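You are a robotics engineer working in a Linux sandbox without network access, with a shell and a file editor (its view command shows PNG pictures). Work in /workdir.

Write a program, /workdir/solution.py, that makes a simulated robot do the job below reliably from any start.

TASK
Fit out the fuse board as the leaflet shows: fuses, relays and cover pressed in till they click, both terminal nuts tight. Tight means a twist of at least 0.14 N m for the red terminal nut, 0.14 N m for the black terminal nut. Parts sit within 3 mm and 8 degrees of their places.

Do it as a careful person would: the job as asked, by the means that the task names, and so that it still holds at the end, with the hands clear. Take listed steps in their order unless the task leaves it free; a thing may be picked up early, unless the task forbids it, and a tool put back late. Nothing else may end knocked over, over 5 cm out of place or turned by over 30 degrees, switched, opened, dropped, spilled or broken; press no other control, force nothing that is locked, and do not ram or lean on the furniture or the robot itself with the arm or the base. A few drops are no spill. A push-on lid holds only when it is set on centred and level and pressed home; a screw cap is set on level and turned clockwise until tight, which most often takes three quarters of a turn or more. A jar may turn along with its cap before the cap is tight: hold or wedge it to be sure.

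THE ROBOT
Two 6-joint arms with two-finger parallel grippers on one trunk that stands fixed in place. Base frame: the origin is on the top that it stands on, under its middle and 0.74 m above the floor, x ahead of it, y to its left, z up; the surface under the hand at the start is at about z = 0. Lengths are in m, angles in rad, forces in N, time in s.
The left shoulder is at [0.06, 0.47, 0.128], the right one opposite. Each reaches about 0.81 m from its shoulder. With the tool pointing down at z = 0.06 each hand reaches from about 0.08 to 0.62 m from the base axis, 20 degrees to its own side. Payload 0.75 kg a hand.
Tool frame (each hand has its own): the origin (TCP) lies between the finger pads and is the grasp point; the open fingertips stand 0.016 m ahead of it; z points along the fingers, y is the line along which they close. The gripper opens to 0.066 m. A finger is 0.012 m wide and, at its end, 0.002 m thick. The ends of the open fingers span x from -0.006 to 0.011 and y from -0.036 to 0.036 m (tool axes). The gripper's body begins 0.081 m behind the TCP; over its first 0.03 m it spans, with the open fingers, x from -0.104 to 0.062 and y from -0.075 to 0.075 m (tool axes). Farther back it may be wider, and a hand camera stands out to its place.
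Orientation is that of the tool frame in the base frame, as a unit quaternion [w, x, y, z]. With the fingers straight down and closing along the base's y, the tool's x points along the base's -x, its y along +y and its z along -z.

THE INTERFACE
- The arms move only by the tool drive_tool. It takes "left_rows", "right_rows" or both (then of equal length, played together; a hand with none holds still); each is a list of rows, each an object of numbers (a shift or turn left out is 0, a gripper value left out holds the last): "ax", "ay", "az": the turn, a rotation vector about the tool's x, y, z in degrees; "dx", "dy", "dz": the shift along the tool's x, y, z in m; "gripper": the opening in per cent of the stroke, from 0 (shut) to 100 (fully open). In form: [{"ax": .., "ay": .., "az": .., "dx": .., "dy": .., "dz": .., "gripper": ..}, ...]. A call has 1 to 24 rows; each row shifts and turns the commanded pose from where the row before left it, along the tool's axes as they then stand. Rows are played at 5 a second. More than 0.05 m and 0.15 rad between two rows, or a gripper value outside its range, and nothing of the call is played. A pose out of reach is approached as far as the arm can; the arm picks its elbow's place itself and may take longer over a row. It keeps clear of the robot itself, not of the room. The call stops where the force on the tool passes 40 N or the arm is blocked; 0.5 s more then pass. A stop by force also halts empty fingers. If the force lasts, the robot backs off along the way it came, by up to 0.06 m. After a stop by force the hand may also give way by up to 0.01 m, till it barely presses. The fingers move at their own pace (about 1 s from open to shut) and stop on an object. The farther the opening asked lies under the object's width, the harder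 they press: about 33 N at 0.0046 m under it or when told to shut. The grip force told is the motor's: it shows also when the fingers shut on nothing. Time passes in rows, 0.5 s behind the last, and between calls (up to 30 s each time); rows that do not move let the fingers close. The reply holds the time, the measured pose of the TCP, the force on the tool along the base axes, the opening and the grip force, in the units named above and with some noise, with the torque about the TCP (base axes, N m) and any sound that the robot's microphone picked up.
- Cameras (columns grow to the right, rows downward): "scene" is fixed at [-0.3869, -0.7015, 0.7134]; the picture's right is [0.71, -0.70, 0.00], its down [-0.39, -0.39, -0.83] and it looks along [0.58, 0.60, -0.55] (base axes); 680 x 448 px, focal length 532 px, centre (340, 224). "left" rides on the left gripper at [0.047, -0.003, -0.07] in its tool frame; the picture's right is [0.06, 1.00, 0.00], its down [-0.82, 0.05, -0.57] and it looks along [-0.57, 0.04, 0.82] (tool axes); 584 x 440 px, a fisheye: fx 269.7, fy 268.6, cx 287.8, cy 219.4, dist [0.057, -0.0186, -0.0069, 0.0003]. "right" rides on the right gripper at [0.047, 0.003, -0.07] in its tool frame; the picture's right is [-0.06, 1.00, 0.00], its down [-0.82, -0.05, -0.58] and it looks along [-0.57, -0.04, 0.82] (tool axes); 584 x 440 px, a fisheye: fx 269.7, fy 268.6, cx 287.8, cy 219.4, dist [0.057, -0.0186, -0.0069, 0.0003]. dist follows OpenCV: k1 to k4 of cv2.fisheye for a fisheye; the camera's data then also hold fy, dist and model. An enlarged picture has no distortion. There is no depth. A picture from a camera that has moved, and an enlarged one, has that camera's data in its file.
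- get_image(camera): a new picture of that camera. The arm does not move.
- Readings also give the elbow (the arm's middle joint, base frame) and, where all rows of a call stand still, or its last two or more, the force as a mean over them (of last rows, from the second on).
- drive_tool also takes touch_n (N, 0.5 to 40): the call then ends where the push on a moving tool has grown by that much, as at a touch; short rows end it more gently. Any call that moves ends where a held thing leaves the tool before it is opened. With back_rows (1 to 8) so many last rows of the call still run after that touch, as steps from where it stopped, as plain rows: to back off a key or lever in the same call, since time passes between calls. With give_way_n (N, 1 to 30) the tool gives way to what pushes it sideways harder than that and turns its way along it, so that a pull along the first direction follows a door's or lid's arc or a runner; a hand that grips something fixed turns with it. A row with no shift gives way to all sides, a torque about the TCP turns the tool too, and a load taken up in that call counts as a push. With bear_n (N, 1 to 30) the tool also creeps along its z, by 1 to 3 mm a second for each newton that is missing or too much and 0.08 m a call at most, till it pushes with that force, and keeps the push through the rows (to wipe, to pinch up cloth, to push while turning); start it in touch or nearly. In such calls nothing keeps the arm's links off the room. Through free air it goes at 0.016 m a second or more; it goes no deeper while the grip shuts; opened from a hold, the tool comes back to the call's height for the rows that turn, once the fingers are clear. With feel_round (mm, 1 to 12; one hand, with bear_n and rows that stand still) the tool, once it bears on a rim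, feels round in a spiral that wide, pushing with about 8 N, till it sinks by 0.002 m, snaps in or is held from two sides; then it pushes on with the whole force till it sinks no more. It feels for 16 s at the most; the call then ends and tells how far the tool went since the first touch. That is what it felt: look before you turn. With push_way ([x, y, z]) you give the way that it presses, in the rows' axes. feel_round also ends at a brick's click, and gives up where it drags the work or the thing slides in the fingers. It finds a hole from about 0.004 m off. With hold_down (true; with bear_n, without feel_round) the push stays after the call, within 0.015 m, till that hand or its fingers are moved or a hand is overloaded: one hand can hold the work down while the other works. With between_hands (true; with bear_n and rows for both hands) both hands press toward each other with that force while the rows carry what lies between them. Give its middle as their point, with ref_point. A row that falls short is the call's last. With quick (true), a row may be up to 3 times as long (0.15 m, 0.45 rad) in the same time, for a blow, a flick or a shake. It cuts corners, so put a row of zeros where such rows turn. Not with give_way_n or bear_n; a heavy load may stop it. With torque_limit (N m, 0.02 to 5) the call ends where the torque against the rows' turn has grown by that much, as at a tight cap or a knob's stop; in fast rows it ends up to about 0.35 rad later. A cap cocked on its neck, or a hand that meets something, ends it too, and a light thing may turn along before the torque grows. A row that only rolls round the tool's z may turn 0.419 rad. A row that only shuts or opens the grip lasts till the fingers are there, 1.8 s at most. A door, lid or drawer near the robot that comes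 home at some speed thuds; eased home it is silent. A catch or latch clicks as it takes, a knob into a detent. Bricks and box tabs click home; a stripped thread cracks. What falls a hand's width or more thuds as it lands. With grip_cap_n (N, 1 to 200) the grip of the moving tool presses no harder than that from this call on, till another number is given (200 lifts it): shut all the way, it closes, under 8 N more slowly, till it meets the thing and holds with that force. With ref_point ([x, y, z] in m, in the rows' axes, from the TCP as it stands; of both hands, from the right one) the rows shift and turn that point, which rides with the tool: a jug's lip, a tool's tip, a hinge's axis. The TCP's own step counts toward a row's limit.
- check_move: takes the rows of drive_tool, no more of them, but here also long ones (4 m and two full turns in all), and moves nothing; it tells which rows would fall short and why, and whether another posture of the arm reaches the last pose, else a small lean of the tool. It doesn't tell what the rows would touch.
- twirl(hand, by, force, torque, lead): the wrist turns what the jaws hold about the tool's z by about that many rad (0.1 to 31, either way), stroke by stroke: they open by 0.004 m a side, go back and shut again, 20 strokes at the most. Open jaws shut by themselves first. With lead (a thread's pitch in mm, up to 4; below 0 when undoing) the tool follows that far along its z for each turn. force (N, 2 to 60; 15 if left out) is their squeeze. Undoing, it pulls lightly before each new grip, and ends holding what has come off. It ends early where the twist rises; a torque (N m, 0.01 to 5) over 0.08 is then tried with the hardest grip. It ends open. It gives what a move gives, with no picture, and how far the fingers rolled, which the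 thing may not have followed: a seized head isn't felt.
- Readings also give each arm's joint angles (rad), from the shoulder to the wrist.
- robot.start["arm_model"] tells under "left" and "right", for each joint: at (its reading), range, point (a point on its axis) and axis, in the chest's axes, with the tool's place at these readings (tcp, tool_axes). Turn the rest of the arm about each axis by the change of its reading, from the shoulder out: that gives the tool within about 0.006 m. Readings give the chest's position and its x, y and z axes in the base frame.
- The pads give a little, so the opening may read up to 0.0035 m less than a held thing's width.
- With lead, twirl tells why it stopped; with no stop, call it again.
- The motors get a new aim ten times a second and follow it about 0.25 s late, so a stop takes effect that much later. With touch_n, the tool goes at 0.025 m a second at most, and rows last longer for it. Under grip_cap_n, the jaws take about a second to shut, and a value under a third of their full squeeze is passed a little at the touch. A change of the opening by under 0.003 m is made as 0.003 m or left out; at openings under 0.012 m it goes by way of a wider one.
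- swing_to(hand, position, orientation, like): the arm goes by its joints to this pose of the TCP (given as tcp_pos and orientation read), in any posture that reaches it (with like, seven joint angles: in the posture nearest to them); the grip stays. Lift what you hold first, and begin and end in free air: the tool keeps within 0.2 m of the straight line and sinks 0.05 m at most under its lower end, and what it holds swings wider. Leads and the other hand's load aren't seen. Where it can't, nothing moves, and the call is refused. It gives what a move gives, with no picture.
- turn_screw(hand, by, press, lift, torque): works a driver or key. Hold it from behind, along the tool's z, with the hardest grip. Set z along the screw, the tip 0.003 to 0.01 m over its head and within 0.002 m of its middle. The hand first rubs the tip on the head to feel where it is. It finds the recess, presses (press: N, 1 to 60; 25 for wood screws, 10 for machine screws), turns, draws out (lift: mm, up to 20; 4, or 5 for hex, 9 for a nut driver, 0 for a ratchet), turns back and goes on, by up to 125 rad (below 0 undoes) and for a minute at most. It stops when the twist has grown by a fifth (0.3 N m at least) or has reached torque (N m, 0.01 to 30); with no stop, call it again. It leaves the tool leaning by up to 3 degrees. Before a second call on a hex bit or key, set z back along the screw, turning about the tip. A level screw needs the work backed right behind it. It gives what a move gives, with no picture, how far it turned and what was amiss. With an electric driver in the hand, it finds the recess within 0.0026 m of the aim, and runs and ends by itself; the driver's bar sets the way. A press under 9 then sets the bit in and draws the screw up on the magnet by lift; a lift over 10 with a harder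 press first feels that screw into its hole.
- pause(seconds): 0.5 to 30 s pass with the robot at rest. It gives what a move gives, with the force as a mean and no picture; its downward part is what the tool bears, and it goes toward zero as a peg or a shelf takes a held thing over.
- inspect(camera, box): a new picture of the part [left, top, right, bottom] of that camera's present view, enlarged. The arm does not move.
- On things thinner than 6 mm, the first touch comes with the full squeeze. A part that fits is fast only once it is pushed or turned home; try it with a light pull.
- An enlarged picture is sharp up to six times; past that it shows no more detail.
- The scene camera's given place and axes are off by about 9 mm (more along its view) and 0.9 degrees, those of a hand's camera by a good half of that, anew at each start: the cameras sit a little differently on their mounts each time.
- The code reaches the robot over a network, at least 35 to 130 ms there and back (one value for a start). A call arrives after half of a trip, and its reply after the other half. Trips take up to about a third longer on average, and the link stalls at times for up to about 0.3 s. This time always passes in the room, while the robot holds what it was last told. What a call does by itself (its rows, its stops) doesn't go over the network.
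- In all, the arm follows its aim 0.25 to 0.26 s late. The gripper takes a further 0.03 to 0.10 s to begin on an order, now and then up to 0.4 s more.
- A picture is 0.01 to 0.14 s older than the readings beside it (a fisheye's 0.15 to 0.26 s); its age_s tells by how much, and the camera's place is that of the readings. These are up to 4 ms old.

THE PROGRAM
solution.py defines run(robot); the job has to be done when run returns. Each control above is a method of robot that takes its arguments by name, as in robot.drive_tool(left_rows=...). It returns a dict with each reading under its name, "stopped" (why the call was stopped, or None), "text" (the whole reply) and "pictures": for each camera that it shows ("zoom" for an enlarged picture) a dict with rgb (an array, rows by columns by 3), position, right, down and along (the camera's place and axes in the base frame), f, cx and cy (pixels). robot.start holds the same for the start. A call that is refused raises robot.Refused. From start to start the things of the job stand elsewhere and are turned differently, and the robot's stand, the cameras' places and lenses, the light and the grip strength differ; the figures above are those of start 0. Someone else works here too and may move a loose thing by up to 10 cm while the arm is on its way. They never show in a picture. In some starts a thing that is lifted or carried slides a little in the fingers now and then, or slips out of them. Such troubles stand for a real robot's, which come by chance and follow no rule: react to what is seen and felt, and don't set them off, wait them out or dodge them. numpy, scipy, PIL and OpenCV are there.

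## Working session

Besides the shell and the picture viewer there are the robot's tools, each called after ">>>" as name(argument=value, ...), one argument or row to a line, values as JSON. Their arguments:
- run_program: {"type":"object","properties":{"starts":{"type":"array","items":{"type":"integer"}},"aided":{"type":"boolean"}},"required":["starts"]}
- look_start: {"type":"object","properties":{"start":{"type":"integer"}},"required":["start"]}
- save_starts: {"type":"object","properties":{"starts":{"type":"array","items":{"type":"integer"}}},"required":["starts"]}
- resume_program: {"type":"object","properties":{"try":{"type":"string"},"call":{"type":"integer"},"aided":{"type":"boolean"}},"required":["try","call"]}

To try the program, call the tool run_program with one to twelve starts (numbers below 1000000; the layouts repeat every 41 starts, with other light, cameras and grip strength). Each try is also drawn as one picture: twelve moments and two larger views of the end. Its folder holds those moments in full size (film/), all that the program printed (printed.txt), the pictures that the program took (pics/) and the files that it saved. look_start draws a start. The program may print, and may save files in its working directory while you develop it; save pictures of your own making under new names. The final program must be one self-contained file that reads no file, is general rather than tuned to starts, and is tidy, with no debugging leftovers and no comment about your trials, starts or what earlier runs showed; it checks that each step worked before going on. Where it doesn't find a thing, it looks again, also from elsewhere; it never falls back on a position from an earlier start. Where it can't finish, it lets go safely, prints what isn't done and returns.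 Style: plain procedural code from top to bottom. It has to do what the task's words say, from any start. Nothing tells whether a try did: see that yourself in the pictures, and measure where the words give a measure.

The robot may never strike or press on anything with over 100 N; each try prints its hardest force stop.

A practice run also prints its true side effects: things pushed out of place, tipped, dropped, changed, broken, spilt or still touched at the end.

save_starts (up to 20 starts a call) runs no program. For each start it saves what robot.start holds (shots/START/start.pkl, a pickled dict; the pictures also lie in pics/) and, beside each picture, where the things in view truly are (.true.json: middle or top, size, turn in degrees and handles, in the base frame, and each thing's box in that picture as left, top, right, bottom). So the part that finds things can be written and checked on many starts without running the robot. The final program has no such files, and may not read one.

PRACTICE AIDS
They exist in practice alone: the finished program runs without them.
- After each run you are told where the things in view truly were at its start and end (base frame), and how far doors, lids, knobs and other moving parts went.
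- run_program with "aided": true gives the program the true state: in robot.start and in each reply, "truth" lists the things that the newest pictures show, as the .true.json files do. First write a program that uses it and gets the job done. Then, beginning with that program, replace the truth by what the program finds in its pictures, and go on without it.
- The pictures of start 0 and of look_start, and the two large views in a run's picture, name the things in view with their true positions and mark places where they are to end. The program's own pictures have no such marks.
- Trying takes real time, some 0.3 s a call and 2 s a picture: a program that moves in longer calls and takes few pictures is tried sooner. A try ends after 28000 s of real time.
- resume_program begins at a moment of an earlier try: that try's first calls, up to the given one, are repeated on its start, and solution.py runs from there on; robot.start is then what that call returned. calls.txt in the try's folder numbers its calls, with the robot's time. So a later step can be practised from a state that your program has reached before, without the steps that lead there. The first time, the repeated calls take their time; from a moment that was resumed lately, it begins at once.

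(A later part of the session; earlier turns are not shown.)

```bash
cd /workdir; cat src/p1_arms.py
```

```text
"""Fits out the fuse board: fuses, relays, terminal nuts and cover, in the leaflet's order.

The arms' readings are calibrated against the board, which is fixed. Each part is found with the
hand cameras, gripped so that it can be turned upright, measured in the fingers and put in.
Poses are 4 x 4 matrices in the base frame; lengths are in metres unless a name says otherwise.
"""
from types import SimpleNamespace as Record

import cv2
import numpy as np
from scipy.spatial.transform import Rotation

MM = 0.001
DEG = np.pi / 180
X, Y, Z = 0, 1, 2


class Setback(Exception):
    """A step did not work; it can be tried again after a new look."""


class Lost(Setback):
    """A search of the whole table did not find a part."""


# ---------------------------------------------------------------- poses

def spin(axis, angle):
    angle = np.asarray(angle, float)
    pose = np.tile(np.eye(4), angle.shape + (1, 1))
    i, j = (axis + 1) % 3, (axis + 2) % 3
    pose[..., i, i] = pose[..., j, j] = np.cos(angle)
    pose[..., j, i], pose[..., i, j] = np.sin(angle), -np.sin(angle)
    return pose


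def shift(x=0.0, y=0.0, z=0.0):
    pose = np.tile(np.eye(4), np.broadcast(x, y, z).shape + (1, 1))
    pose[..., 0, 3], pose[..., 1, 3], pose[..., 2, 3] = x, y, z
    return pose


def on_table(x, y, yaw):
    return shift(x, y) @ spin(Z, yaw)


def from_twist(twist):
    """The pose of a rotation vector followed by a translation."""
    twist = np.asarray(twist, float)
    pose = shift(twist[..., 3], twist[..., 4], twist[..., 5])
    pose[..., :3, :3] = Rotation.from_rotvec(twist[..., :3]).as_matrix()
    return pose


def to_twist(pose):
    return np.concatenate([Rotation.from_matrix(pose[..., :3, :3]).as_rotvec(), pose[..., :3, 3]], -1)


def inverse(pose):
    return np.linalg.inv(pose)


def carry(pose, points):
    return points @ np.swapaxes(pose[..., :3, :3], -1, -2) + pose[..., None, :3, 3]


def length(vectors):
    return np.linalg.norm(vectors, axis=-1)


def unit(vectors):
    return vectors / np.maximum(length(vectors), 1e-12)[..., None]


def apart(first, second):
    """Distance and angle between two poses."""
    twist = to_twist(inverse(first) @ second)
    return length(twist[..., 3:]), length(twist[..., :3])


def grid(*axes):
    return [values.ravel() for values in np.meshgrid(*axes, indexing="ij")]


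# ---------------------------------------------------------------- kinematics

UPPER_ARM, ELBOW_SET, FOREARM, HAND = 0.30594, 0.1974, 0.3, 0.2
JOINT_LOW = np.array([-2.6, -1.6, 0.3, -2.9, 0.3, -2.95])
JOINT_HIGH = np.array([2.6, 1.12, 2.9, 2.9, 2.12, 2.95])
STIFFNESS = np.array([70.0, 290.0, 230.0, 65.0, 105.0, 30.0])
FRICTION = np.array([2.2, 6.5, 6.3, 2.0, 1.8, 1.0]) * 1e-3
ELBOW_SLACK = np.array([0, 0, 0.015, 0, 0, 0])
STROKE = 0.066

# An arm's errors: joint offsets, sag under gravity, the camera's mount and the arm's foot.
OFFSETS, SAG, MOUNT, FOOT = slice(0, 6), slice(6, 10), slice(10, 16), slice(16, 22)
ERROR_SPREAD = np.r_[[0.035] * 6, 0.002, 0.003, 0.01, 0.01, [0.008] * 3, 0.004, 0.004, 0.006,
                     [0.003] * 3, 0.003, 0.003, 0.001]
NO_ERRORS = np.zeros(22)


def droop(joints, errors):
    """How far each joint truly is from its reading."""
    _, shoulder, elbow, roll, pitch, _ = np.moveaxis(joints, -1, 0)
    slope = shoulder + elbow
    hand = np.cos(pitch) * np.sin(slope) + np.sin(pitch) * np.cos(roll) * np.cos(slope)
    on_elbow = 3.2 * np.sin(slope) + 0.5 * hand
    loads = [6.0 * np.sin(shoulder + ELBOW_SET) + on_elbow - 4.0, on_elbow - 3.0,
             -0.5 * np.sin(slope) * np.sin(pitch) * np.sin(roll),
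             0.5 * (np.cos(slope) * np.sin(pitch) + np.sin(slope) * np.cos(pitch) * np.cos(roll))]
    result = np.zeros_like(joints) + errors[OFFSETS]
    result[..., 1:5] += np.stack(loads, -1) * errors[SAG]
    return result


def link_poses(arm, joints, errors=None):
    """Upper arm, forearm and tool at these joint readings."""
    errors = arm.errors if errors is None else errors
    angles = np.moveaxis(joints + droop(joints, errors), -1, 0)
    upper = arm.shoulder @ from_twist(errors[FOOT]) @ spin(Z, angles[0]) @ spin(Y, angles[1] + ELBOW_SET)
    fore = upper @ shift(z=UPPER_ARM) @ spin(Y, angles[2] - ELBOW_SET)
    tool = fore @ shift(z=FOREARM) @ spin(Z, angles[3]) @ spin(Y, angles[4]) @ spin(Z, angles[5]) @ shift(z=HAND)
    return upper, fore, tool


def tool_pose(arm, joints=None, errors=None):
    return link_poses(arm, arm.joints if joints is None else joints, errors)[2]


def corner_angle(side, base, opposite):
    """An angle of a triangle; it goes negative where the sides are too short to meet."""
    cosine = (side ** 2 + base ** 2 - opposite ** 2) / (2 * side * base)
    return np.arccos(np.clip(cosine, -1, 1)) - np.arccosh(np.maximum(cosine, 1))


def solve_joints(arm, tool, errors=None):
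    """The joint readings that bring the tool to a pose; they pass their limits where it is out of reach."""
    errors = arm.errors if errors is None else errors
    wrist = inverse(arm.shoulder @ from_twist(errors[FOOT])) @ tool @ shift(z=-HAND)
    x, y, z = np.moveaxis(wrist[..., :3, 3], -1, 0)
    span, lean, waist = length(wrist[..., :3, 3]), np.arctan2(np.hypot(x, y), z), np.arctan2(y, x)
    upper, fore = lean - corner_angle(UPPER_ARM, span, FOREARM), lean + corner_angle(FOREARM, span, UPPER_ARM)
    rest = spin(Y, -fore) @ spin(Z, -waist) @ wrist
    angles = np.stack([waist, upper - ELBOW_SET, fore - upper + ELBOW_SET,
                       np.arctan2(rest[..., 1, 2], rest[..., 0, 2]), np.arccos(np.clip(rest[..., 2, 2], -1, 1)),
                       np.arctan2(rest[..., 2, 1], -rest[..., 2, 0])], -1)
    return angles - droop(angles - errors[OFFSETS], errors)


def joint_room(joints):
    """The distance from the nearest joint limit; negative beyond it."""
    return np.minimum(joints - JOINT_LOW, JOINT_HIGH - joints).min(-1)


def push_lead(arm, joints, force):
    """How far the soft joints must be led for the tool to push with this force."""
    moved = tool_pose(arm, joints + 1e-5 * np.eye(6))[:, :3, 3] - tool_pose(arm, joints)[:3, 3]
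    return moved @ force / 1e-5 / STIFFNESS


# ---------------------------------------------------------------- motion

def camera_frame(picture):
    pose = shift(*picture["position"])
    axes = np.array([picture["right"], picture["down"], picture["along"]]).T
    pose[:3, :3] = Rotation.from_matrix(axes).as_matrix()
    return pose


def take_readings(arm, reply):
    w, x, y, z = reply[arm.name + "_orientation"]
    tool = shift(*reply[arm.name + "_tcp_pos"])
    tool[:3, :3] = Rotation.from_quat([x, y, z, w]).as_matrix()
    arm.joints = solve_joints(arm, tool, NO_ERRORS)
    arm.width = reply[arm.name + "_grip_width"]
    arm.twist = reply[arm.name + "_wrist_torque"][2]
    arm.bearing = reply[arm.name + "_wrist_force"][2]
    arm.stopped = reply["stopped"] or ("out of reach" if "out of reach" in reply["text"] else None)
    arm.sounds.append(str(reply.get("heard", "")))


def make_arm(robot, name, side, sounds):
    arm = Record(robot=robot, name=name, side=side, shoulder=shift(0.06, 0.47 * side, 0.128),
                 rest=np.array([-0.12 * side, -0.75, 1.75, 0, 1.5, 0]), errors=NO_ERRORS.copy(),
                 held=None, in_hand=None, plan=None, sounds=sounds, verdicts={})
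    take_readings(arm, robot.start)
    arm.aim = arm.joints
    arm.mount = inverse(tool_pose(arm)) @ camera_frame(robot.start["pictures"][name])
    return arm


def steps_along(arm, path):
    poses = tool_pose(arm, path, NO_ERRORS)
    return to_twist(inverse(poses[:-1]) @ poses[1:])


def as_rows(steps):
    return [dict(zip(("ax", "ay", "az", "dx", "dy", "dz"), map(float, np.r_[step[:3] / DEG, step[3:]]))) for step in steps]


def rows_through(arm, aims, pace):
    """Rows that take the commanded pose from the arm's aim through these joint values."""
    rows = []
    for start, end in zip([arm.aim, *aims], aims):
        count = 1
        while True:
            steps = steps_along(arm, np.linspace(start, end, count + 1))
            excess = max(length(steps[:, 3:]).max() / (0.047 * pace), length(steps[:, :3]).max() / 0.145,
                         np.abs(end - start).max() / count / 0.16)
            if excess <= 1:
                break
            count = max(count + 1, int(count * excess))
        rows += as_rows(steps)
    return rows


def allowed(arm, route):
    """Whether the robot lets the arm run through these joint values: it keeps a bent arm well off its own foot."""
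    if max(joints[2] for joints in route) < 2.1:
        return True
    legs = [np.linspace(start, end, 24 // len(route) + 1)[1:] for start, end in zip([arm.aim, *route], route)]
    rows, key = as_rows(steps_along(arm, np.vstack([arm.aim, *legs]))), np.round([arm.aim, *route], 3).tobytes()
    if key not in arm.verdicts:
        try:
            arm.verdicts[key] = "fall short" not in arm.robot.check_move(**{arm.name + "_rows": rows})["text"]
        except arm.robot.Refused:
            arm.verdicts[key] = False
    return arm.verdicts[key]


def drive(arm, aims, opening=None, pace=1.0, **options):
    """Command a list of joint values. Tells whether the arm got through without a stop."""
    rows = rows_through(arm, aims, pace)
    if opening is not None:
        rows[0]["gripper"] = float(np.clip(100 * opening / STROKE, 0, 100))
    for first in range(0, len(rows), 24):
        take_readings(arm, arm.robot.drive_tool(**{arm.name + "_rows": rows[first:first + 24]}, **options))
        if arm.stopped:
            arm.aim = arm.joints
            return False
    arm.aim = aims[-1]
    return True


def led_aims(arm, path):
    """The commands that take the joints along a path against their friction."""
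    pull, aims = np.zeros(6), []
    for joints, step in zip(path, np.diff([arm.joints, *path], axis=0)):
        pull = np.clip(pull + step / 0.0015, -1, 1)
        load = 6.0 * np.sin(joints[1] + ELBOW_SET) + 3.2 * np.sin(joints[1] + joints[2])
        aims.append(joints + pull * (FRICTION + 0.001 * abs(load) * np.eye(6)[1]))
    return aims


def follow(arm, path, opening=None, pace=1.0, in_air=True):
    """Run along joint readings and come to rest at the last, with the friction's lead taken off.

    The commanded pose drifts, so in free air the readings tell where it has got to.
    """
    aims = led_aims(arm, path)
    last_step = aims[-1] - (aims[-2] if len(aims) > 1 else arm.aim)
    if np.abs(last_step).max() > 0.06:
        aims.insert(-1, aims[-1] - last_step * 0.03 / np.abs(last_step).max())
    if not drive(arm, aims + [aims[-1], path[-1]], opening, pace):
        if arm.stopped != "out of reach" or apart(tool_pose(arm), tool_pose(arm, path[-1]))[0] > 0.005:
            raise Setback(f"the {arm.name} arm was stopped: {arm.stopped}")
    if in_air:
        arm.aim = arm.joints + np.clip(0.2 * (path[-1] - arm.joints), -FRICTION / 2, FRICTION / 2)


def straight(arm, goal, step=0.012):
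    """Joint readings along the straight way of the tool to a pose."""
    start = tool_pose(arm)
    twist = to_twist(inverse(start) @ goal)
    count = int(max(length(twist[3:]) / step, length(twist[:3]) / 0.1)) + 1
    path = solve_joints(arm, start @ from_twist(np.arange(1, count + 1)[:, None] / count * twist))
    if joint_room(path).min() < -0.07:
        raise Setback(f"the {arm.name} arm cannot reach there")
    return path


def glide(arm, goal, opening=None, tolerance=np.inf):
    """Move the tool straight and correct its place to within a tolerance; where it bears on something, stop pushing."""
    for _ in range(4):
        follow(arm, straight(arm, goal), opening)
        tool = tool_pose(arm)
        if arm.bearing > 8 and tool[2, 3] > goal[2, 3] + MM:
            drive(arm, [arm.aim + push_lead(arm, arm.joints, np.array([0, 0, arm.bearing]))])
            arm.aim = arm.joints
            return
        if length((goal - tool)[:3, 3] * [1, 1, 0.6]) < tolerance:
            return
        if apart(tool, goal)[1] < 0.6 * DEG:
            goal = shift(*(goal - tool)[:3, 3]) @ tool


def rise(arm, height):
    """Lift the tool straight up or, where the arm is too stretched for that, from the shoulder."""
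    goal = shift(z=height) @ tool_pose(arm)
    if joint_room(solve_joints(arm, goal)) > -0.05:
        glide(arm, goal)
    else:
        follow(arm, [arm.joints - 2 * height * np.eye(6)[1]])


def creep(arm, goal):
    """Move the tool slowly and straight where it may be in touch with something."""
    follow(arm, straight(arm, goal, step=0.003), in_air=False)


def set_fingers(arm, opening, squeeze=200):
    reply = arm.robot.drive_tool(**{arm.name + "_rows": [{"gripper": float(100 * opening / STROKE)}]},
                                 grip_cap_n=squeeze)
    take_readings(arm, reply)
```

```bash
cd /workdir; cat src/p2_edges.py src/p3_things.py src/p4_space.py
```

```text
# ---------------------------------------------------------------- cameras

def project(lens, points):
    """Pixels of points given in the fisheye camera's frame."""
    radius = np.maximum(np.hypot(points[..., 0], points[..., 1]), 1e-9)
    angle = np.minimum(np.arctan2(radius, points[..., 2]), 1.45)
    scale = angle * np.polyval(lens.bend, angle ** 2) / radius
    return lens.centre + lens.focal * points[..., :2] * scale[..., None]


def sight_rays(lens, pixels):
    flat = (pixels - lens.centre) / lens.focal
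    angle = radius = np.maximum(length(flat), 1e-9)
    for _ in range(8):
        angle = np.minimum(radius / np.polyval(lens.bend, angle ** 2), 1.45)
    return np.concatenate([flat * (np.sin(angle) / radius)[..., None], np.cos(angle)[..., None]], -1)


def camera_pose(arm, joints, errors=None):
    errors = arm.errors if errors is None else errors
    return tool_pose(arm, joints, errors) @ arm.mount @ from_twist(errors[MOUNT])


def pixels_of(view, points):
    return project(view.lens, carry(inverse(view.pose), points))


def point_at_height(view, pixels, height):
    rays = sight_rays(view.lens, np.asarray(pixels, float)) @ view.pose[:3, :3].T
    return view.pose[:3, 3] + rays * ((height - view.pose[2, 3]) / np.minimum(rays[..., 2:], -1e-3))


def sample(image, pixels):
    pixels = np.asarray(pixels, np.float32)
    values = cv2.remap(image, pixels.reshape(len(pixels), -1, 2), None, cv2.INTER_LINEAR)
    return values.reshape(pixels.shape[:-1] + image.shape[2:])


def blur(image, sigma):
    return cv2.GaussianBlur(image, (0, 0), sigma)


def grown(mask, pixels):
    return cv2.dilate(mask.astype(np.uint8), cv2.getStructuringElement(cv2.MORPH_ELLIPSE, (2 * pixels + 1,) * 2)) > 0


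def closed(mask, pixels):
    return ~grown(~grown(mask, pixels), pixels)


def opened(mask, pixels):
    return ~closed(~mask, pixels)


def paint_hull(mask, pixels, value, grow=0):
    hull = cv2.convexHull(np.round(pixels).astype(np.int32))
    cv2.fillConvexPoly(mask, hull, value)
    if grow:
        cv2.polylines(mask, [hull], True, value, 2 * grow)


def finger_points(width, depths, across):
    """For each finger, points on its inner and outer side at these depths behind its tip, in the tool frame."""
    depth, share, outer = grid(depths, across, [0, 1])
    x = (1 - share) * (-0.6 * MM - 0.38 * depth) + share * (9.7 * MM + 0.2 * depth)
    y = width / 2 + np.where(outer, 1.5 * MM + 0.44 * depth, 0.1 * np.maximum(depth - 0.012, 0))
    return [np.stack([x, sign * y, 16.3 * MM - depth], -1) for sign in (-1, 1)]


def make_view(arm, picture):
    lens = Record(focal=np.array([picture["f"], picture["fy"]]), centre=np.array([picture["cx"], picture["cy"]]),
                  bend=np.r_[picture["dist"][::-1], 1.0])
    rgb = picture["rgb"].astype(np.float32)
    joints = solve_joints(arm, camera_frame(picture) @ inverse(arm.mount), NO_ERRORS)
    view = Record(arm=arm, joints=joints, width=arm.width, lens=lens, rgb=rgb,
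                  grey=blur(np.log(rgb.mean(2) + 12), 0.7))
    place_view(view)
    return view


def place_view(view):
    """Work out, with the present calibration, where a view was taken and what the fingers hide."""
    view.pose = camera_pose(view.arm, view.joints)
    view.free = np.zeros(view.grey.shape, np.float32)
    cv2.circle(view.free, tuple(int(c) for c in view.lens.centre), 298, 1, -1)
    tool = tool_pose(view.arm, view.joints)
    for points, side in zip(finger_points(view.width, np.arange(0, 0.08, 0.005), [0, 0.5, 1]), (-1, 1)):
        knuckle = np.stack(grid([0.0, 0.028], side * (view.width / 2 + np.array([0.015, 0.06])), [-0.03, -0.06]), -1)
        for hull in (points, np.vstack([points[-48:], knuckle])):
            paint_hull(view.free, pixels_of(view, carry(tool, hull)), 0, 2)


def look(arm):
    reply = arm.robot.get_image(camera=arm.name)
    arm.sounds.append(str(reply.get("heard", "")))
    return make_view(arm, reply["pictures"][arm.name])


# ---------------------------------------------------------------- edge models
# A model lists points on edges, with the two faces that meet there and the way the picture
# changes across the edge (1 rising, -1 falling, 0 not used) as an outline and as a crease.

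def edge_samples(start, end, first, second, signs, step):
    count = max(1, int(length(end - start) / step))
    return [[*(start + (end - start) * (k + 0.5) / count), *unit(end - start), *first, *second, *signs]
            for k in range(count)]


def prism_edges(corners_mm, bottom_mm, top_mm, top=(1, 0), bottom=(1, 0), sides=(1, 0), step_mm=4):
    corners = np.c_[corners_mm, np.zeros(len(corners_mm))] * MM
    following = np.roll(corners, -1, 0)
    normals = np.cross(unit(following - corners), [0, 0, 1])
    up, samples = np.array([0, 0, 1.0]), []
    low, high = up * bottom_mm * MM, up * top_mm * MM
    for start, end, normal, before in zip(corners, following, normals, np.roll(normals, 1, 0)):
        samples += edge_samples(start + high, end + high, up, normal, top, step_mm * MM)
        samples += edge_samples(start + low, end + low, normal, -up, bottom, step_mm * MM)
        samples += edge_samples(start + low, start + high, before, normal, sides, step_mm * MM)
    samples = np.array(samples)
    return samples[samples[:, 12:].any(1)]


def box(x, y, half_x, half_y, bottom, top):
    """Lowest and highest corner of a box given in millimetres."""
    return np.array([[x - half_x, y - half_y, bottom], [x + half_x, y + half_y, top]]) * MM


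def box_corners(solid):
    return np.stack(grid(*solid.T), -1)


def box_edges(solid, **signs):
    (x0, y0, z0), (x1, y1, z1) = solid / MM
    return prism_edges([(x0, y0), (x1, y0), (x1, y1), (x0, y1)], z0, z1, **signs)


def circle(x, y, radius, count=24):
    angles = np.arange(count) * 2 * np.pi / count
    return np.c_[x + radius * np.cos(angles), y + radius * np.sin(angles)]


def make_model(edges, solids=(), rounding=0.0, grazing=0.0):
    """grazing: a face seen at less than this slope mirrors its surroundings, so that its outline is not used."""
    return Record(edges=np.vstack(edges), solids=np.reshape(solids, (-1, 2, 3)), rounding=rounding, grazing=grazing)


def finger_model(width):
    """The outlines of both fingers as their hand's camera sees them."""
    lines = [([-0.3, -0.2, 16.3], [-17.2, 4.7, -28.7], [-0.5, -1, 0], 2.5), ([0.7, 0, 16.3], [8.4, 0, 16.3], [0, -1, 0], 1.2),
             ([9.42, 0, 16.3], [15.85, 14.35, -15.7], [1, 1, 0], 2.0)]
    samples = []
    for mirror in ([1, -1, 1], [1, 1, 1]):
        for start, end, outward, step in lines:
            start, end = (np.array([start, end]) * MM + [0, width / 2, 0]) * mirror
            out = unit(np.cross(end - start, [0.047, 0, -0.069] - start))
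            out *= np.sign(out @ np.multiply(outward, mirror))
            toward = np.cross(out, unit(end - start))
            toward *= np.sign(toward @ ([0.047, 0, -0.069] - start))
            samples += edge_samples(start, end, unit(out + toward), unit(out - toward), (1, 0), step * MM)
    return make_model([samples])


def hidden_by(solids, points, eye):
    toward = unit(eye - points) + 1e-9
    crossings = (solids[None] - (points + toward * 1.2 * MM)[:, None, None]) / toward[:, None, None]
    return (crossings.max(2).min(2) > np.maximum(crossings.min(2).max(2), 0)).any(1)


def visible_edges(model, pose, view, free):
    """The edge points in sight: pixels, directions across them, their signs, and how they move with the pose."""
    seen = inverse(view.pose) @ pose
    eye = inverse(seen)[:3, 3]
    points, along, first, second, signs = np.split(model.edges, [3, 6, 9, 12], 1)
    facing = [(unit(eye - points) * face).sum(1) for face in (first, second)]
    outline = (facing[0] > 0) != (facing[1] > 0)
    sign = np.where(outline, signs[:, 0] * (np.maximum(*facing) > model.grazing), signs[:, 1] * (np.minimum(*facing) > 0.25))
    pixels = project(view.lens, carry(seen, points))
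    keep = (sign != 0) & (sample(free, pixels) > 0.99) & (pixels > 4).all(1) & (pixels < np.array(free.shape[::-1]) - 5).all(1)
    keep[keep] = ~hidden_by(model.solids, points[keep], eye)
    away = np.where(outline[:, None], second + first, second - first)[keep]
    points, pixels = points[keep], pixels[keep]
    motion = np.stack([project(view.lens, carry(seen, points + 1e-6 * e)) - pixels for e in np.eye(3)], -1) / 1e-6
    across = unit(np.einsum("nij,nj->ni", motion, along[keep]))[:, ::-1] * [1, -1]
    across *= np.sign(np.einsum("ni,nij,nj->n", across, motion, away))[:, None]
    slope = np.einsum("ni,nij->nj", across, motion)
    pixels = pixels + across * (model.rounding * outline[keep] * length(slope))[:, None]
    return Record(pixels=pixels, across=across, sign=sign[keep], outline=outline[keep],
                  slopes=np.c_[np.cross(points, slope), slope])


def edge_offsets(image, edges, reach, faintest):
    """How far the picture's edge lies from each edge point, in pixels; NaN where there is none."""
    if len(edges.pixels) == 0:
        return np.zeros(0)
    steps = np.arange(-reach - 1, reach + 1.1, 0.5)
    line = edges.pixels[:, None] + steps[:, None] * edges.across[:, None]
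    along = edges.across[:, None, ::-1] * [1, -1]
    profile = sum(sample(image, line + k * along) for k in (-1.2, 0, 1.2)) / 3
    rise = profile[:, 2:] - profile[:, :-2]
    rise = length(rise) if rise.ndim == 3 else rise * edges.sign[:, None]
    peak = (rise[:, 1:-1] >= rise[:, :-2]) & (rise[:, 1:-1] > rise[:, 2:]) & (rise[:, 1:-1] > faintest)
    merit = peak * np.sqrt(np.abs(rise[:, 1:-1])) * np.exp(-(steps[2:-2] / reach) ** 2)
    rows, best = np.arange(len(rise)), merit.argmax(1)
    left, middle, right = (rise[rows, best + k] for k in range(3))
    offsets = steps[best + 2] + 0.25 * (left - right) / np.minimum(left - 2 * middle + right, -1e-9)
    return np.where(peak.any(1), offsets, np.nan)


def fit_edges(model, pose, shots, reaches, spread, faintest=0.03, axes=None):
    """Fit a model to (view, image, free mask) shots. spread: how far the pose may go, as a twist in some pose's axes."""
    turn = np.eye(6) if axes is None else np.kron(np.eye(2), (inverse(axes) @ pose)[:3, :3])
    start, prior = pose, turn.T / np.square(spread) @ turn
    for reach in reaches:
        found = [visible_edges(model, pose, view, free) for view, _, free in shots]
        offsets = np.concatenate([edge_offsets(shot[1], edges, reach, faintest) for shot, edges in zip(shots, found)])
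        slopes = np.vstack([edges.slopes for edges in found])[np.isfinite(offsets)]
        total, offsets = len(offsets), offsets[np.isfinite(offsets)]
        gone, step = to_twist(inverse(start) @ pose), np.zeros(6)
        for _ in range(4):
            weights = 1 / (1 + ((offsets - slopes @ step) / max(0.5, reach / 4)) ** 2) / (0.3 + reach / 4) ** 2
            knowledge = slopes.T * weights @ slopes
            step = np.linalg.solve(knowledge + prior, slopes.T * weights @ offsets - prior @ gone)
        pose = pose @ from_twist(step)
    matched = int((np.abs(offsets - slopes @ step) < 0.7).sum())
    return Record(pose=pose, knowledge=knowledge, matched=matched, share=matched / max(total, 1))


def search_edges(model, guesses, shot, reach, count=3):
    """Slide each guessed pose over the picture; return the few poses whose edges then lie best."""
    view, image, free = shot
    soft = blur(image, 2.0)
    gradients = [cv2.Sobel(soft, -1, *order) / 8 * free for order in ((1, 0), (0, 1))]
    moves = np.stack(grid(*[np.arange(-reach, reach + 1, 2.0)] * 2), -1)
    results = []
    for guess in guesses:
        edges = visible_edges(model, guess, view, np.ones_like(free))
        some = slice(None, None, len(edges.pixels) // 120 + 1)
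        spots, across = edges.pixels[some] + moves[:, None], (edges.across * edges.sign[:, None])[some]
        if len(across):
            rise = sample(gradients[0], spots) * across[:, 0] + sample(gradients[1], spots) * across[:, 1]
            scores = np.clip(rise, -0.06, 0.06).mean(1)
            before, after = sight_rays(view.lens, edges.pixels.mean(0) + np.array([[0, 0], moves[scores.argmax()]]))
            turn = from_twist(np.r_[np.cross(before, after), 0, 0, 0])
            results.append((scores.max(), view.pose @ turn @ inverse(view.pose) @ guess))
    return [pose for _, pose in sorted(results, key=lambda result: -result[0])[:count]]


# ---------------------------------------------------------------- the things of the job
# The board's frame has its origin on the table under the board's middle, x toward the studs
# and y toward the back row. Sizes are in millimetres.

SLOTS = [(-106 + 33 * column, row) for row in (24, -24) for column in range(4)]
SOCKETS = [(40, -26), (40, 26)]
STUDS = [(110, -36), (110, 36)]
BOARD_BASE = box(0, 0, 139.6, 71.5, 0, 17.9)
BOARD_TABS = [box(side * 150.7, 0, 11.1, 11.9, 0, 3.9) for side in (-1, 1)]
HOUSINGS = ([box(x, y, 6.58, 17.9, 26, 38.45) for x, y in SLOTS]
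            + [box(x, y, 17.55, 14.6, 26, 41.4) for x, y in SOCKETS])
BOARD = make_model(
    [box_edges(solid, bottom=(0, 0), sides=(0, 0), step_mm=5) for solid in [BOARD_BASE, *BOARD_TABS]]
    + [box_edges(solid, top=(1, -1), sides=(0, 0), step_mm=3.2) for solid in HOUSINGS]
    + [box_edges(solid, top=(-1, crease), bottom=(0, 0), sides=(0, 0), step_mm=step) for solid, crease, step in
       [(box(-28, 0, 100, 60, 20, 24), 0, 5), (box(131.7, -18.1, 5, 2.5, 17, 17.9), -1, 2.5)]]
    + [prism_edges(circle(*stud, radius), 20, top, top=(-1, crease), bottom=(0, 0), sides=(0, 0))
       for stud, radius, top, crease in [(STUDS[0], 8.05, 29.4, -1), (STUDS[1], 13.1, 26.9, 0)]],
    [BOARD_BASE, *HOUSINGS])
BOARD_OUTLINE = make_model([box_edges(BOARD_BASE, step_mm=5)] + [box_edges(solid, step_mm=12) for solid in HOUSINGS],
                           BOARD.solids)
BOARD_SOLIDS = ([box(0, 0, 140, 72, 0, 20), box(-28, 0, 100, 60, 0, 26), box(0, 0, 162, 12, 0, 4.5), *HOUSINGS]
                + [box(0, 0, 155, 4, 0, 7)] + [box(x, y, half, half, 0, top) for x, y in STUDS for half, top in ((13, 29.5), (3, 43))])
RACK_SOLIDS = [box(-280, -10, 75, 60, 0, 8)] + [box(-332.5 + 35 * column, row, 6.6, 18.1, 0, 21) for column in range(4) for row in (20, -40)]

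# The leaflet's frame has its origin under the sheet's middle and y pointing away from the reader.
LEAFLET_SHEET = shift(y=-0.0965) @ spin(X, 63.2 * DEG)
LEAFLET_FACE = box(0, 150, 215, 152, 0, 0)
LEAFLET_SOLID = box(0, 150, 215, 155, -150, 2)


def rectangle(half_x, half_y):
    return np.array([(-half_x, -half_y), (half_x, -half_y), (half_x, half_y), (-half_x, half_y)])


def make_kind(name, core, half_height, rounding, legs, **more):
    """A kind of part, in a frame at the middle of the body that is gripped, with z up as it sits on the board.

    core and half_height: the body without its rounded edges; legs: boxes for the rest of the part.
    rest: its pose on the table; ends: the turns that leave its body looking the same;
    entry, catch, dip: the heights over its seat at which it meets the board, above which it counts as
    caught on a rim, and to which it is lowered before it is pressed.
    """
    hull = np.vstack([np.c_[core, np.full(len(core), z)] for z in (-half_height, half_height)]) * MM
    half = hull.max(0) + rounding * MM
    solids = [np.array([-half, half]), *legs]
    skin = [np.stack(grid(*[np.linspace(low, high, int((high - low) / 0.02) + 2) for low, high in solid.T]), -1) for solid in solids]
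    lying = [shift(z=half[0]) @ spin(Y, 90 * DEG)] if name in ("relay", "terminal nut") else []
    return Record(name=name, rests=[more["rest"], *lying], half=half, hull=hull, solids=solids, skin=np.vstack(skin), **more,
                  model=make_model([prism_edges(core, -half_height, half_height, step_mm=1.5)], (), rounding * MM, 0.4 * (name == "fuse")),
                  legs=make_model([box_edges(leg, step_mm=1.5) for leg in legs], solids[:1]))


BLADE_Y = 8
FUSE = make_kind("fuse", rectangle(3.2, 13.2), 9.2, 1.3, [box(0, y, 0.4, 4, -23.5, -10.5) for y in (-BLADE_Y, BLADE_Y)],
                 rest=shift(z=4.5 * MM) @ spin(Y, 90 * DEG), ends=spin(Y, np.arange(2) * np.pi), entry=12.5 * MM, catch=10.3 * MM, dip=4 * MM)
RELAY = make_kind("relay", rectangle(13.2, 10.2), 12.2, 0.8, [box(0, 0, 10.7, 9.3, -23, -13)],
                  rest=shift(z=23 * MM), ends=spin(Y, np.arange(4) * np.pi / 2), entry=15.5 * MM, catch=2 * MM, dip=-MM)
NUT = make_kind("terminal nut", circle(0, 0, 11.1), 5.3, 0.7, [box(0, 0, 7, 7, -10, -6)],
                rest=shift(z=10 * MM), ends=spin(Y, np.arange(2) * np.pi), entry=13.1 * MM, catch=9.5 * MM, dip=6.5 * MM)
COVER = make_kind("cover", rectangle(23.5, 5.5), 6.5, 1.5, [box(0, 0, 103.5, 63.5, -57, -8)],
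                  rest=shift(z=57 * MM), ends=spin(Y, np.zeros(1)), entry=6 * MM, catch=3 * MM, dip=0)
NUT_HOLE = make_model([prism_edges(circle(0, 0, 3.2), 5, 6, top=(1, 1), bottom=(0, 0), sides=(0, 0))])
COVER.model = make_model([box_edges(COVER.solids[1], step_mm=3)])

# What the leaflet asks for, in its order: colour, kind and seat on the board.
FUSE_COLOURS = ["blue", "red", "orange", "green", "yellow", "green", "yellow", "orange"]
STEPS = ([(colour, FUSE, (*slot, 49.2)) for colour, slot in zip(FUSE_COLOURS, SLOTS)]
         + [(colour, RELAY, (*socket, 49)) for colour, socket in zip(("cream", "black"), SOCKETS)]
         + [(colour, NUT, (*stud, 39.4)) for colour, stud in zip(("black", "red"), STUDS)]
         + [("clear", COVER, (-28, 0, 77))])


# ---------------------------------------------------------------- room to move

def spheres(x, y, z, radius):
    return np.stack(grid(x, y, z, [radius]), -1) * MM


HAND_BODY = np.vstack([
    spheres([-13, 13], np.linspace(-65, 65, 9), [-93], 15), spheres([-84, -62, -40], [-8, 8], [-110], 24),
    spheres([-70], [0], [-140], 30), spheres([50], [-6, 6], [-84], 17), spheres([0], [0], [-135, -165, -200], 45)])
HAND_CORNERS = np.array([[-0.084, 0, -0.11], [-0.07, 0, -0.14], [0, 0.065, -0.093], [0, -0.065, -0.093]])
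FOREARM_BODY = spheres([0], [0], np.linspace(0, 260, 7), 42)
FOOT_PLATE = box(0, 0, 102, 42.3, -128, -118)


def finger_spheres(width):
    tips = finger_points(width, np.array([0, 3, 6, 10, 14, 19, 24, 30]) * MM, np.linspace(0, 1, 5))
    roots = finger_points(width, np.arange(38, 80, 9) * MM, np.linspace(0, 1, 5))
    return np.vstack([np.c_[points, np.full(len(points), radius)]
                      for group, radius in ((tips, 0), (roots, 5 * MM)) for points in group])


def obstacle(pose, solid, rounding=0.0):
    middle = pose @ shift(*solid.mean(0))
    half = (solid[1] - solid[0]) / 2
    return Record(inward=inverse(middle), half=half, rounding=rounding, middle=middle[:3, 3],
                  reach=np.abs(middle[:3, :3]) @ half + rounding + 0.04)


def foot_plates(arm):
    """The four poses of the strips that make up an arm's eight-sided foot."""
    return arm.shoulder @ from_twist(arm.errors[FOOT]) @ spin(Z, np.arange(4) * 45 * DEG)


def obstacles_for(job, arm, ignore=None, planning=False):
    """All that an arm must keep clear of. Plans reckon with the other arm at rest."""
    other = job.arms[1] if arm is job.arms[0] else job.arms[0]
    upper, fore, tool = link_poses(other, other.rest if planning else other.joints)
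    found = [obstacle(upper, box(0, 0, 0, 0, 0, 306), 0.06), obstacle(fore, box(0, 0, 0, 0, 0, 300), 0.06),
             obstacle(tool, box(-20, 0, 80, 70, -200, 0), 0.03),
             obstacle(np.eye(4), box(0, 0, 0, 0, 0, 900), 0.028), obstacle(np.eye(4), box(0, 0, 22, 22, 0, 60), 0.028),
             obstacle(arm.shoulder, box(-50, 0, 75, 25, -128, 0), 0.05)]
    found += [obstacle(pose, FOOT_PLATE, 0.003) for pose in foot_plates(arm)]
    found += [obstacle(pose, solid) for pose, solids in job.fixtures.values() for solid in solids]
    return found + [obstacle(part.pose, solid) for part in job.parts
                    if part.pose is not None and part is not ignore and part is not arm.held
                    for solid in part.kind.solids]


def gaps(centres, radii, obstacles, floor=0.0):
    """The least distance of each set of spheres from the table and the obstacles, up to 4 cm."""
    points, sizes = centres.reshape(-1, 3), np.broadcast_to(radii, centres.shape[:-1]).ravel()
    gap = np.minimum(points[:, 2] - sizes - floor, 0.04)
    low, high = points.min(0) - sizes.max(), points.max(0) + sizes.max()
    x, y, z = np.ascontiguousarray(points.T)
    for thing in obstacles:
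        if (thing.middle + thing.reach < low).any() or (thing.middle - thing.reach > high).any():
            continue
        near = np.flatnonzero(z - sizes < thing.middle[2] + thing.reach[2])
        near = near[(np.abs(x[near] - thing.middle[0]) < thing.reach[0] + sizes[near])
                    & (np.abs(y[near] - thing.middle[1]) < thing.reach[1] + sizes[near])]
        beyond = np.abs(carry(thing.inward, points[near])) - thing.half
        distance = length(np.maximum(beyond, 0)) + np.minimum(beyond.max(1), 0)
        gap[near] = np.minimum(gap[near], distance - thing.rounding - sizes[near])
    return gap.reshape(centres.shape[:-1]).min(-1)


def clearance(arm, joints, width, obstacles, load=None, fingers=True):
    """The room around the arm at each set of joint readings; load: points of a held part, in the tool frame."""
    result = np.full(len(joints), -1.0)
    usable = joint_room(joints) > -0.1
    if usable.any():
        _, fore, tool = link_poses(arm, joints[usable])
        hand = np.vstack([HAND_BODY] + [finger_spheres(width)] * fingers + ([] if load is None else [np.c_[load, 0 * load[:, 0]]]))
        centres = np.concatenate([carry(tool, hand[:, :3]), carry(fore, FOREARM_BODY[:, :3])], 1)
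        corners = carry(inverse(fore) @ tool, HAND_CORNERS)
        off_forearm = 2 * (length(corners - np.clip(corners, [0, 0, 0], [0, 0, 0.26])).min(1) - 0.055)
        result[usable] = np.minimum(off_forearm, gaps(centres, np.r_[hand[:, 3], FOREARM_BODY[:, 3]], obstacles))
    return result


def load_of(arm):
    return None if arm.held is None else carry(arm.in_hand, arm.held.kind.skin)


def effort(start, goal):
    return (np.abs(goal - start) * [2, 2, 2, 1, 1, 0.6]).sum(-1)


def route_is_free(arm, route, obstacles, margin):
    """Whether a route keeps a margin from everything, but for its ends, where the margin grows."""
    joints = np.vstack([np.linspace(start, end, int(effort(start, end) / 0.09) + 2) for start, end in zip(route, route[1:])])
    room = clearance(arm, joints, arm.width, obstacles, load_of(arm))
    needed = np.minimum(room[0] + margin * effort(joints[0], joints), room[-1] + margin * effort(joints[-1], joints))
    return (room >= np.minimum(needed - 0.002, margin)).all() and (room[1:-1] > -1).all()


def ways_out(arm, joints):
    """Postures above and behind a posture."""
    tool, ways = tool_pose(arm, joints), np.array([0.03, 0.07, 0.14])
    raised = solve_joints(arm, np.concatenate([shift(z=ways) @ tool, tool @ shift(z=-ways)]))
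    lifted = joints - np.outer([0.02, 0.15, 0.35, 0.6], np.eye(6)[1])
    return [way for way in [*raised, *lifted, joints - 0.25 * np.eye(6)[4]] if joint_room(way) > -0.05]


def travel(job, arm, goal, opening=None):
    """Go to a set of joint readings, lifting the arm over whatever is in the way."""
    obstacles = obstacles_for(job, arm)
    for margin in (0.025, 0.008, 0.002):
        exits, entries = ([way for way in ways_out(arm, end) if route_is_free(arm, [end, way], obstacles, margin)]
                          for end in (arm.joints, goal))
        routes = sorted(([first, last] for first in exits for last in entries),
                        key=lambda route: effort(np.array([arm.joints, *route]), np.array([*route, goal])).sum())
        for index in job.random.integers(len(routes), size=120) if routes else ():
            first, last = routes[index]
            middle = first + job.random.uniform(0.2, 0.8) * (last - first) + job.random.normal([0, -0.3, 0, 0, 0, 0], 0.35)
            routes.append([first, np.clip(middle, JOINT_LOW, JOINT_HIGH), last])
        for route in [[], *routes]:
            if route_is_free(arm, [arm.joints, *route, goal], obstacles, margin) and allowed(arm, [*route, goal]):
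                return follow(arm, [*route, goal], opening)
    raise Setback(f"the {arm.name} arm finds no free way")


def use(job, arm):
    """Get the other arm out of this one's way."""
    other = job.arms[1] if arm is job.arms[0] else job.arms[0]
    if effort(other.joints, other.rest) > 0.4:
        travel(job, other, other.rest)


def viewpoints(arm, target, distance, slants):
    """Joint readings from which the camera sees a point just above the fingertips, and the camera's places."""
    bearing, slant, roll = grid(np.arange(12) * 30 * DEG, np.array(slants) * DEG, np.arange(18) * 20 * DEG)
    camera = (shift(*target) @ spin(Z, bearing) @ spin(Y, slant) @ shift(z=distance)
              @ spin(X, np.pi) @ spin(Z, roll) @ spin(X, -17 * DEG))
    joints = solve_joints(arm, camera @ inverse(arm.mount @ from_twist(arm.errors[MOUNT])))
    reachable = joint_room(joints) > 0.05
    return joints[reachable], camera[reachable, :3, 3]
```

```bash
cd /workdir; cat src/p5_survey.py
```

```text
# ---------------------------------------------------------------- calibration on the board

def misfits(arm, sightings, values):
    """How badly a place of the board and a set of the arm's errors explain each sighting."""
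    joints, errors = np.array([s.joints for s in sightings]), values[3:]
    tools = tool_pose(arm, joints, errors)
    objects = np.where(np.array([s.of_board for s in sightings])[:, None, None], on_table(*values[:3]), tools)
    seen = tools @ arm.mount @ from_twist(errors[MOUNT]) @ np.array([s.seen for s in sightings])
    return np.einsum("nij,nj->ni", np.array([s.weight for s in sightings]), to_twist(inverse(seen) @ objects))


def calibrate(job):
    """Find the board's place and the arms' errors that best explain all sightings of the board and the fingers."""
    values = np.r_[job.board_place, job.arms[0].errors, job.arms[1].errors]
    prior = np.r_[1, 1, 1, ERROR_SPREAD ** -2, ERROR_SPREAD ** -2]
    for tolerated in (1000, 15, 5):
        normal, pull = np.diag(prior), -prior * np.r_[0, 0, 0, values[3:]]
        for arm, own in zip(job.arms, (np.r_[0:25], np.r_[0:3, 25:47])):
            sightings = [s for s in job.sightings if s.arm is arm]
            if sightings:
                now = misfits(arm, sightings, values[own])
                slopes = np.stack([misfits(arm, sightings, values[own] + 1e-6 * e) - now for e in np.eye(25)], -1) / 1e-6
                trust = 1 / (1 + (length(now) / tolerated) ** 2)
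                normal[np.ix_(own, own)] += np.einsum("n,nki,nkj->ij", trust, slopes, slopes)
                pull[own] -= np.einsum("n,nki,nk->i", trust, slopes, now)
        values = values + np.linalg.solve(normal, pull)
    job.board_place, job.board = values[:3], on_table(*values[:3])
    job.arms[0].errors, job.arms[1].errors = values[3:].reshape(2, -1)


def add_sighting(job, view, fit, of_board):
    floor = np.diag(np.r_[[0.08 * DEG] * 3, [0.3 * MM if of_board else 0.1 * MM] * 3] ** 2)
    doubt = 4 * inverse(fit.knowledge + np.eye(6)) + floor
    job.sightings.append(Record(arm=view.arm, joints=view.joints, of_board=of_board,
                                seen=inverse(view.pose) @ fit.pose, weight=np.linalg.cholesky(inverse(doubt)).T))


def sight_fingers(job, view):
    """Calibrate the camera's mount on the open fingers."""
    model, shot, tool = finger_model(view.width), (view, view.grey, np.ones_like(view.free)), tool_pose(view.arm, view.joints)
    depth, turn = grid(np.arange(-15, 16, 3) * MM, np.array([-1.5, 0, 1.5]) * DEG)
    fits = [fit_edges(model, guess, [shot], [6, 4, 3, 2, 1.5], np.r_[[0.02] * 3, [0.005] * 3], 0.1)
            for guess in search_edges(model, tool @ shift(z=depth) @ spin(Z, turn), shot, 44)]
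    best = max(fits, key=lambda fit: fit.matched)
    if best.share > 0.6:
        add_sighting(job, view, best, False)
    return best


def board_shot(job, view):
    """A view with the parts that may hide the board masked out."""
    free = view.free.copy()
    for part in job.parts:
        if part.pose is not None and part.kind is not COVER:
            pose = tool_pose(view.arm, view.joints) @ view.arm.in_hand if part is view.arm.held else part.pose
            paint_hull(free, pixels_of(view, carry(pose, part.kind.skin)), 0, 2)
    return view, view.grey, free


def fit_board(job, view, wide=False):
    """Where the board is as this view has it, or None."""
    shot = board_shot(job, view)

    def best_fit(guesses):
        fits = [fit_edges(BOARD, guess, [shot], [5, 4, 3, 3, 2, 2, 1.5], np.r_[[0.05] * 3, [0.02] * 3]) for guess in guesses]
        return max(fits, key=lambda fit: fit.matched * fit.share)

    if len(visible_edges(BOARD, job.board, view, shot[2]).pixels) < (330 if wide else 140):
        return None
    if wide:
        height, yaw = grid(np.arange(-2, 3) * 0.008, np.arange(-4, 5) * 2 * DEG)
        best = best_fit(search_edges(BOARD_OUTLINE, job.board @ shift(z=height) @ spin(Z, yaw), shot, 44, 4))
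        best = best_fit(best.pose @ shift(x=np.array([-0.033, 0, 0.033])))
    else:
        best = best_fit([job.board, *search_edges(BOARD, [job.board], shot, 8)])
    return best if best.share > 0.62 and best.matched > 100 else None


# ---------------------------------------------------------------- maps of the table

MAP_STEP = 0.003
MAP_X, MAP_Y = np.arange(-0.1, 0.72, MAP_STEP), np.arange(-0.62, 0.68, MAP_STEP)


def table_map(views, images, height):
    """The views' images laid on a level plane and merged; rows run along x and columns along y."""
    points = np.stack(np.meshgrid(MAP_X, MAP_Y, [height], indexing="ij"), -1)[:, :, 0]
    total, weights = 0, 0
    for view, image in zip(views, images):
        pixels = pixels_of(view, points)
        weight = sample(view.free, pixels) * unit(view.pose[:3, 3] - points)[..., 2] ** 6
        total, weights = total + weight * sample(image, pixels), weights + weight
    return (total / (weights + 0.002)).astype(np.float32)


def best_rectangle(evidence, size, yaws, region):
    """The place and turn at which a rectangle stands out most from its surroundings in a table map."""
    x, y = np.meshgrid(MAP_X, MAP_Y, indexing="ij")
    allowed = (x > region[0]) & (x < region[1]) & (y > region[2]) & (y < region[3])
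    reach = np.arange(-70, 71) * MAP_STEP
    best = -np.inf, None
    for yaw in yaws:
        along = np.abs(reach[:, None] * np.cos(yaw) + reach * np.sin(yaw)) - size[0] / 2
        across = np.abs(reach * np.cos(yaw) - reach[:, None] * np.sin(yaw)) - size[1] / 2
        beyond = np.maximum(along, across)
        inside, around = beyond < 0, (beyond > 0) & (beyond < 0.02)
        kernel = (inside / inside.sum() - 0.7 * around / around.sum()).astype(np.float32)
        scores = np.where(allowed, cv2.filter2D(evidence, -1, kernel), -np.inf)
        if scores.max() > best[0]:
            best = scores.max(), np.array([x.flat[scores.argmax()], y.flat[scores.argmax()], yaw])
    return best


def darkness(view):
    return np.clip((np.percentile(view.grey, 80) - view.grey) / 0.8, 0, 1)


def centred_on_print(views, sheet):
    """Slide the leaflet sideways until its four columns of pictures lie where the views show them."""
    across, up = np.meshgrid(np.arange(-0.28, 0.281, 0.004), np.arange(0.03, 0.25, 0.008))
    spots = carry(sheet, np.stack([across, up, 0 * up], -1))
    shades = np.array([sample(darkness(view), pixels_of(view, spots)) for view in views])
    weights = np.array([sample(view.free, pixels_of(view, spots)) * (unit(view.pose[:3, 3] - spots) @ sheet[:3, 2]) ** 2
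                        for view in views])
    profile = (weights * shades).sum((0, 1)) / (weights.sum((0, 1)) + 0.1)
    scores = np.convolve(profile, 0.3 - np.cos(np.linspace(-4 * np.pi, 4 * np.pi, 103)), "valid")
    return sheet @ shift(x=across[0, 51 + scores.argmax()])


def find_leaflet(job, views):
    """Find the leaning plane on which the views agree about the print, and the sheet's place along it."""
    across, up = np.meshgrid(np.arange(-0.48, 0.48, 0.008), np.arange(0.025, 0.28, 0.008))
    points = np.stack([across, up, 0 * up], -1)
    prints = [np.clip(blur(view.grey, 2) - blur(view.grey, 7), -0.15, 0.15) * (blur(view.free, 7) > 0.97) for view in views]

    def agreement(x, yaw):
        spots = carry(on_table(x, 0, yaw) @ LEAFLET_SHEET, points)
        seen = np.array([sample(image, pixels_of(view, spots)) for view, image in zip(views, prints)])
        columns = ((seen.sum(0) ** 2 - (seen ** 2).sum(0)) / np.maximum((seen != 0).sum(0), 1)).sum(0)
        return np.convolve(columns, np.ones(52), "same")

    x, yaw = 0.6, -90 * DEG
    for step, count in ((0.014, 10), (0.004, 3)):
        steps = np.arange(-count, count + 1) * step
        x, yaw = max(zip(*grid(x + steps, yaw + 3.5 * steps[np.abs(steps) < 0.08])), key=lambda place: agreement(*place).max())
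    sums = agreement(x, yaw)
    sheet = on_table(x, 0, yaw) @ shift(x=across[0, sums > 0.95 * sums.max()].mean()) @ LEAFLET_SHEET
    job.fixtures["leaflet"], job.leaflet_found = (centred_on_print(views, sheet), [LEAFLET_SOLID]), True


# ---------------------------------------------------------------- looking around

def sight_board(job, view):
    """Let a view improve the calibration, if the board or the open fingers show in it."""
    seen = [sighting.of_board for sighting in job.sightings if sighting.arm is view.arm]
    if seen.count(False) < 3 and view.width > 0.06:
        sight_fingers(job, view)
        calibrate(job)
        place_view(view)
    if "board" not in job.fixtures:
        evidence = table_map([view], [darkness(view)], 0.02)
        _, job.board_place = best_rectangle(evidence, (0.28, 0.144), np.arange(-126, -53, 3) * DEG, (0.15, 0.5, -0.3, 0.3))
        job.board = on_table(*job.board_place)
    fit = fit_board(job, view, wide=seen.count(True) < 3)
    if fit is not None:
        add_sighting(job, view, fit, True)
        calibrate(job)
        job.fixtures["board"] = job.board, BOARD_SOLIDS + RACK_SOLIDS
        place_view(view)
    return fit


def glance(job, arm, target, distance, slants, unlike=(), room=0.02):
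    """Look at a point from the handiest free place, and from another side than the given views. None if there is none."""
    joints, eyes = viewpoints(arm, target, distance, slants)
    costs = effort(arm.joints, joints) + 0.3 / (joint_room(joints) + 0.2)
    for view in unlike:
        costs += 60 * np.maximum(unit(eyes - target) @ unit(view.pose[:3, 3] - target) - 0.75, 0)
    obstacles, order = obstacles_for(job, arm, planning=True), np.argsort(costs)
    for first in range(0, len(order), 40):
        some = order[first:first + 40]
        sight_lines = target + np.linspace(0.03 / distance, 1, 14)[:, None] * (eyes[some] - target)[:, None]
        free = clearance(arm, joints[some], STROKE, obstacles, load_of(arm)) > room
        free &= (gaps(sight_lines, 0, obstacles) > 0.004) | (gaps(target[None, None], 0, obstacles, -1) < -0.012)
        for goal in joints[some[free]]:
            if allowed(arm, [arm.rest, goal + ELBOW_SLACK]):
                use(job, arm)
                travel(job, arm, goal, None if arm.held else STROKE)
                view = look(arm)
                sight_board(job, view)
                view.balanced, view.blobs, view.target = balanced(job, view), {}, target
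                return view
    return None


def survey(job):
    """Calibrate both arms on the board and find the leaflet. Returns the views taken."""
    job.fixtures = {"leaflet": (on_table(0.47, 0, -90 * DEG) @ LEAFLET_SHEET, [LEAFLET_SOLID * [2.5, 1, 1]]),
                    "unseen": (np.eye(4), [box(300, 0, 400, 700, -70, 70)])}
    views = []
    for arm in job.arms:
        own = []
        for _ in range(9):
            seen = sum(sighting.of_board and sighting.arm is arm for sighting in job.sightings)
            if seen >= 4:
                break
            target = job.board[:3, 3] + [0, 0, 0.03] if seen else np.r_[job.random.normal([0.3, -0.03], 0.02 * len(own)), 0]
            view = glance(job, arm, target, 0.23 if seen else 0.35, [10, 25, 40] if seen else [5, 15], own[-3:])
            own += [view] if view else []
        if seen < 2:
            raise Setback(f"the {arm.name} hand's camera does not find the board")
        views += own + [glance(job, arm, np.array([0.56, 0.08 * arm.side, 0.08]), 0.36, [35, 50])]
    views = [view for view in views if view]
    for view in views:
        place_view(view)
    find_leaflet(job, views)
    del job.fixtures["unseen"]
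    return views
```

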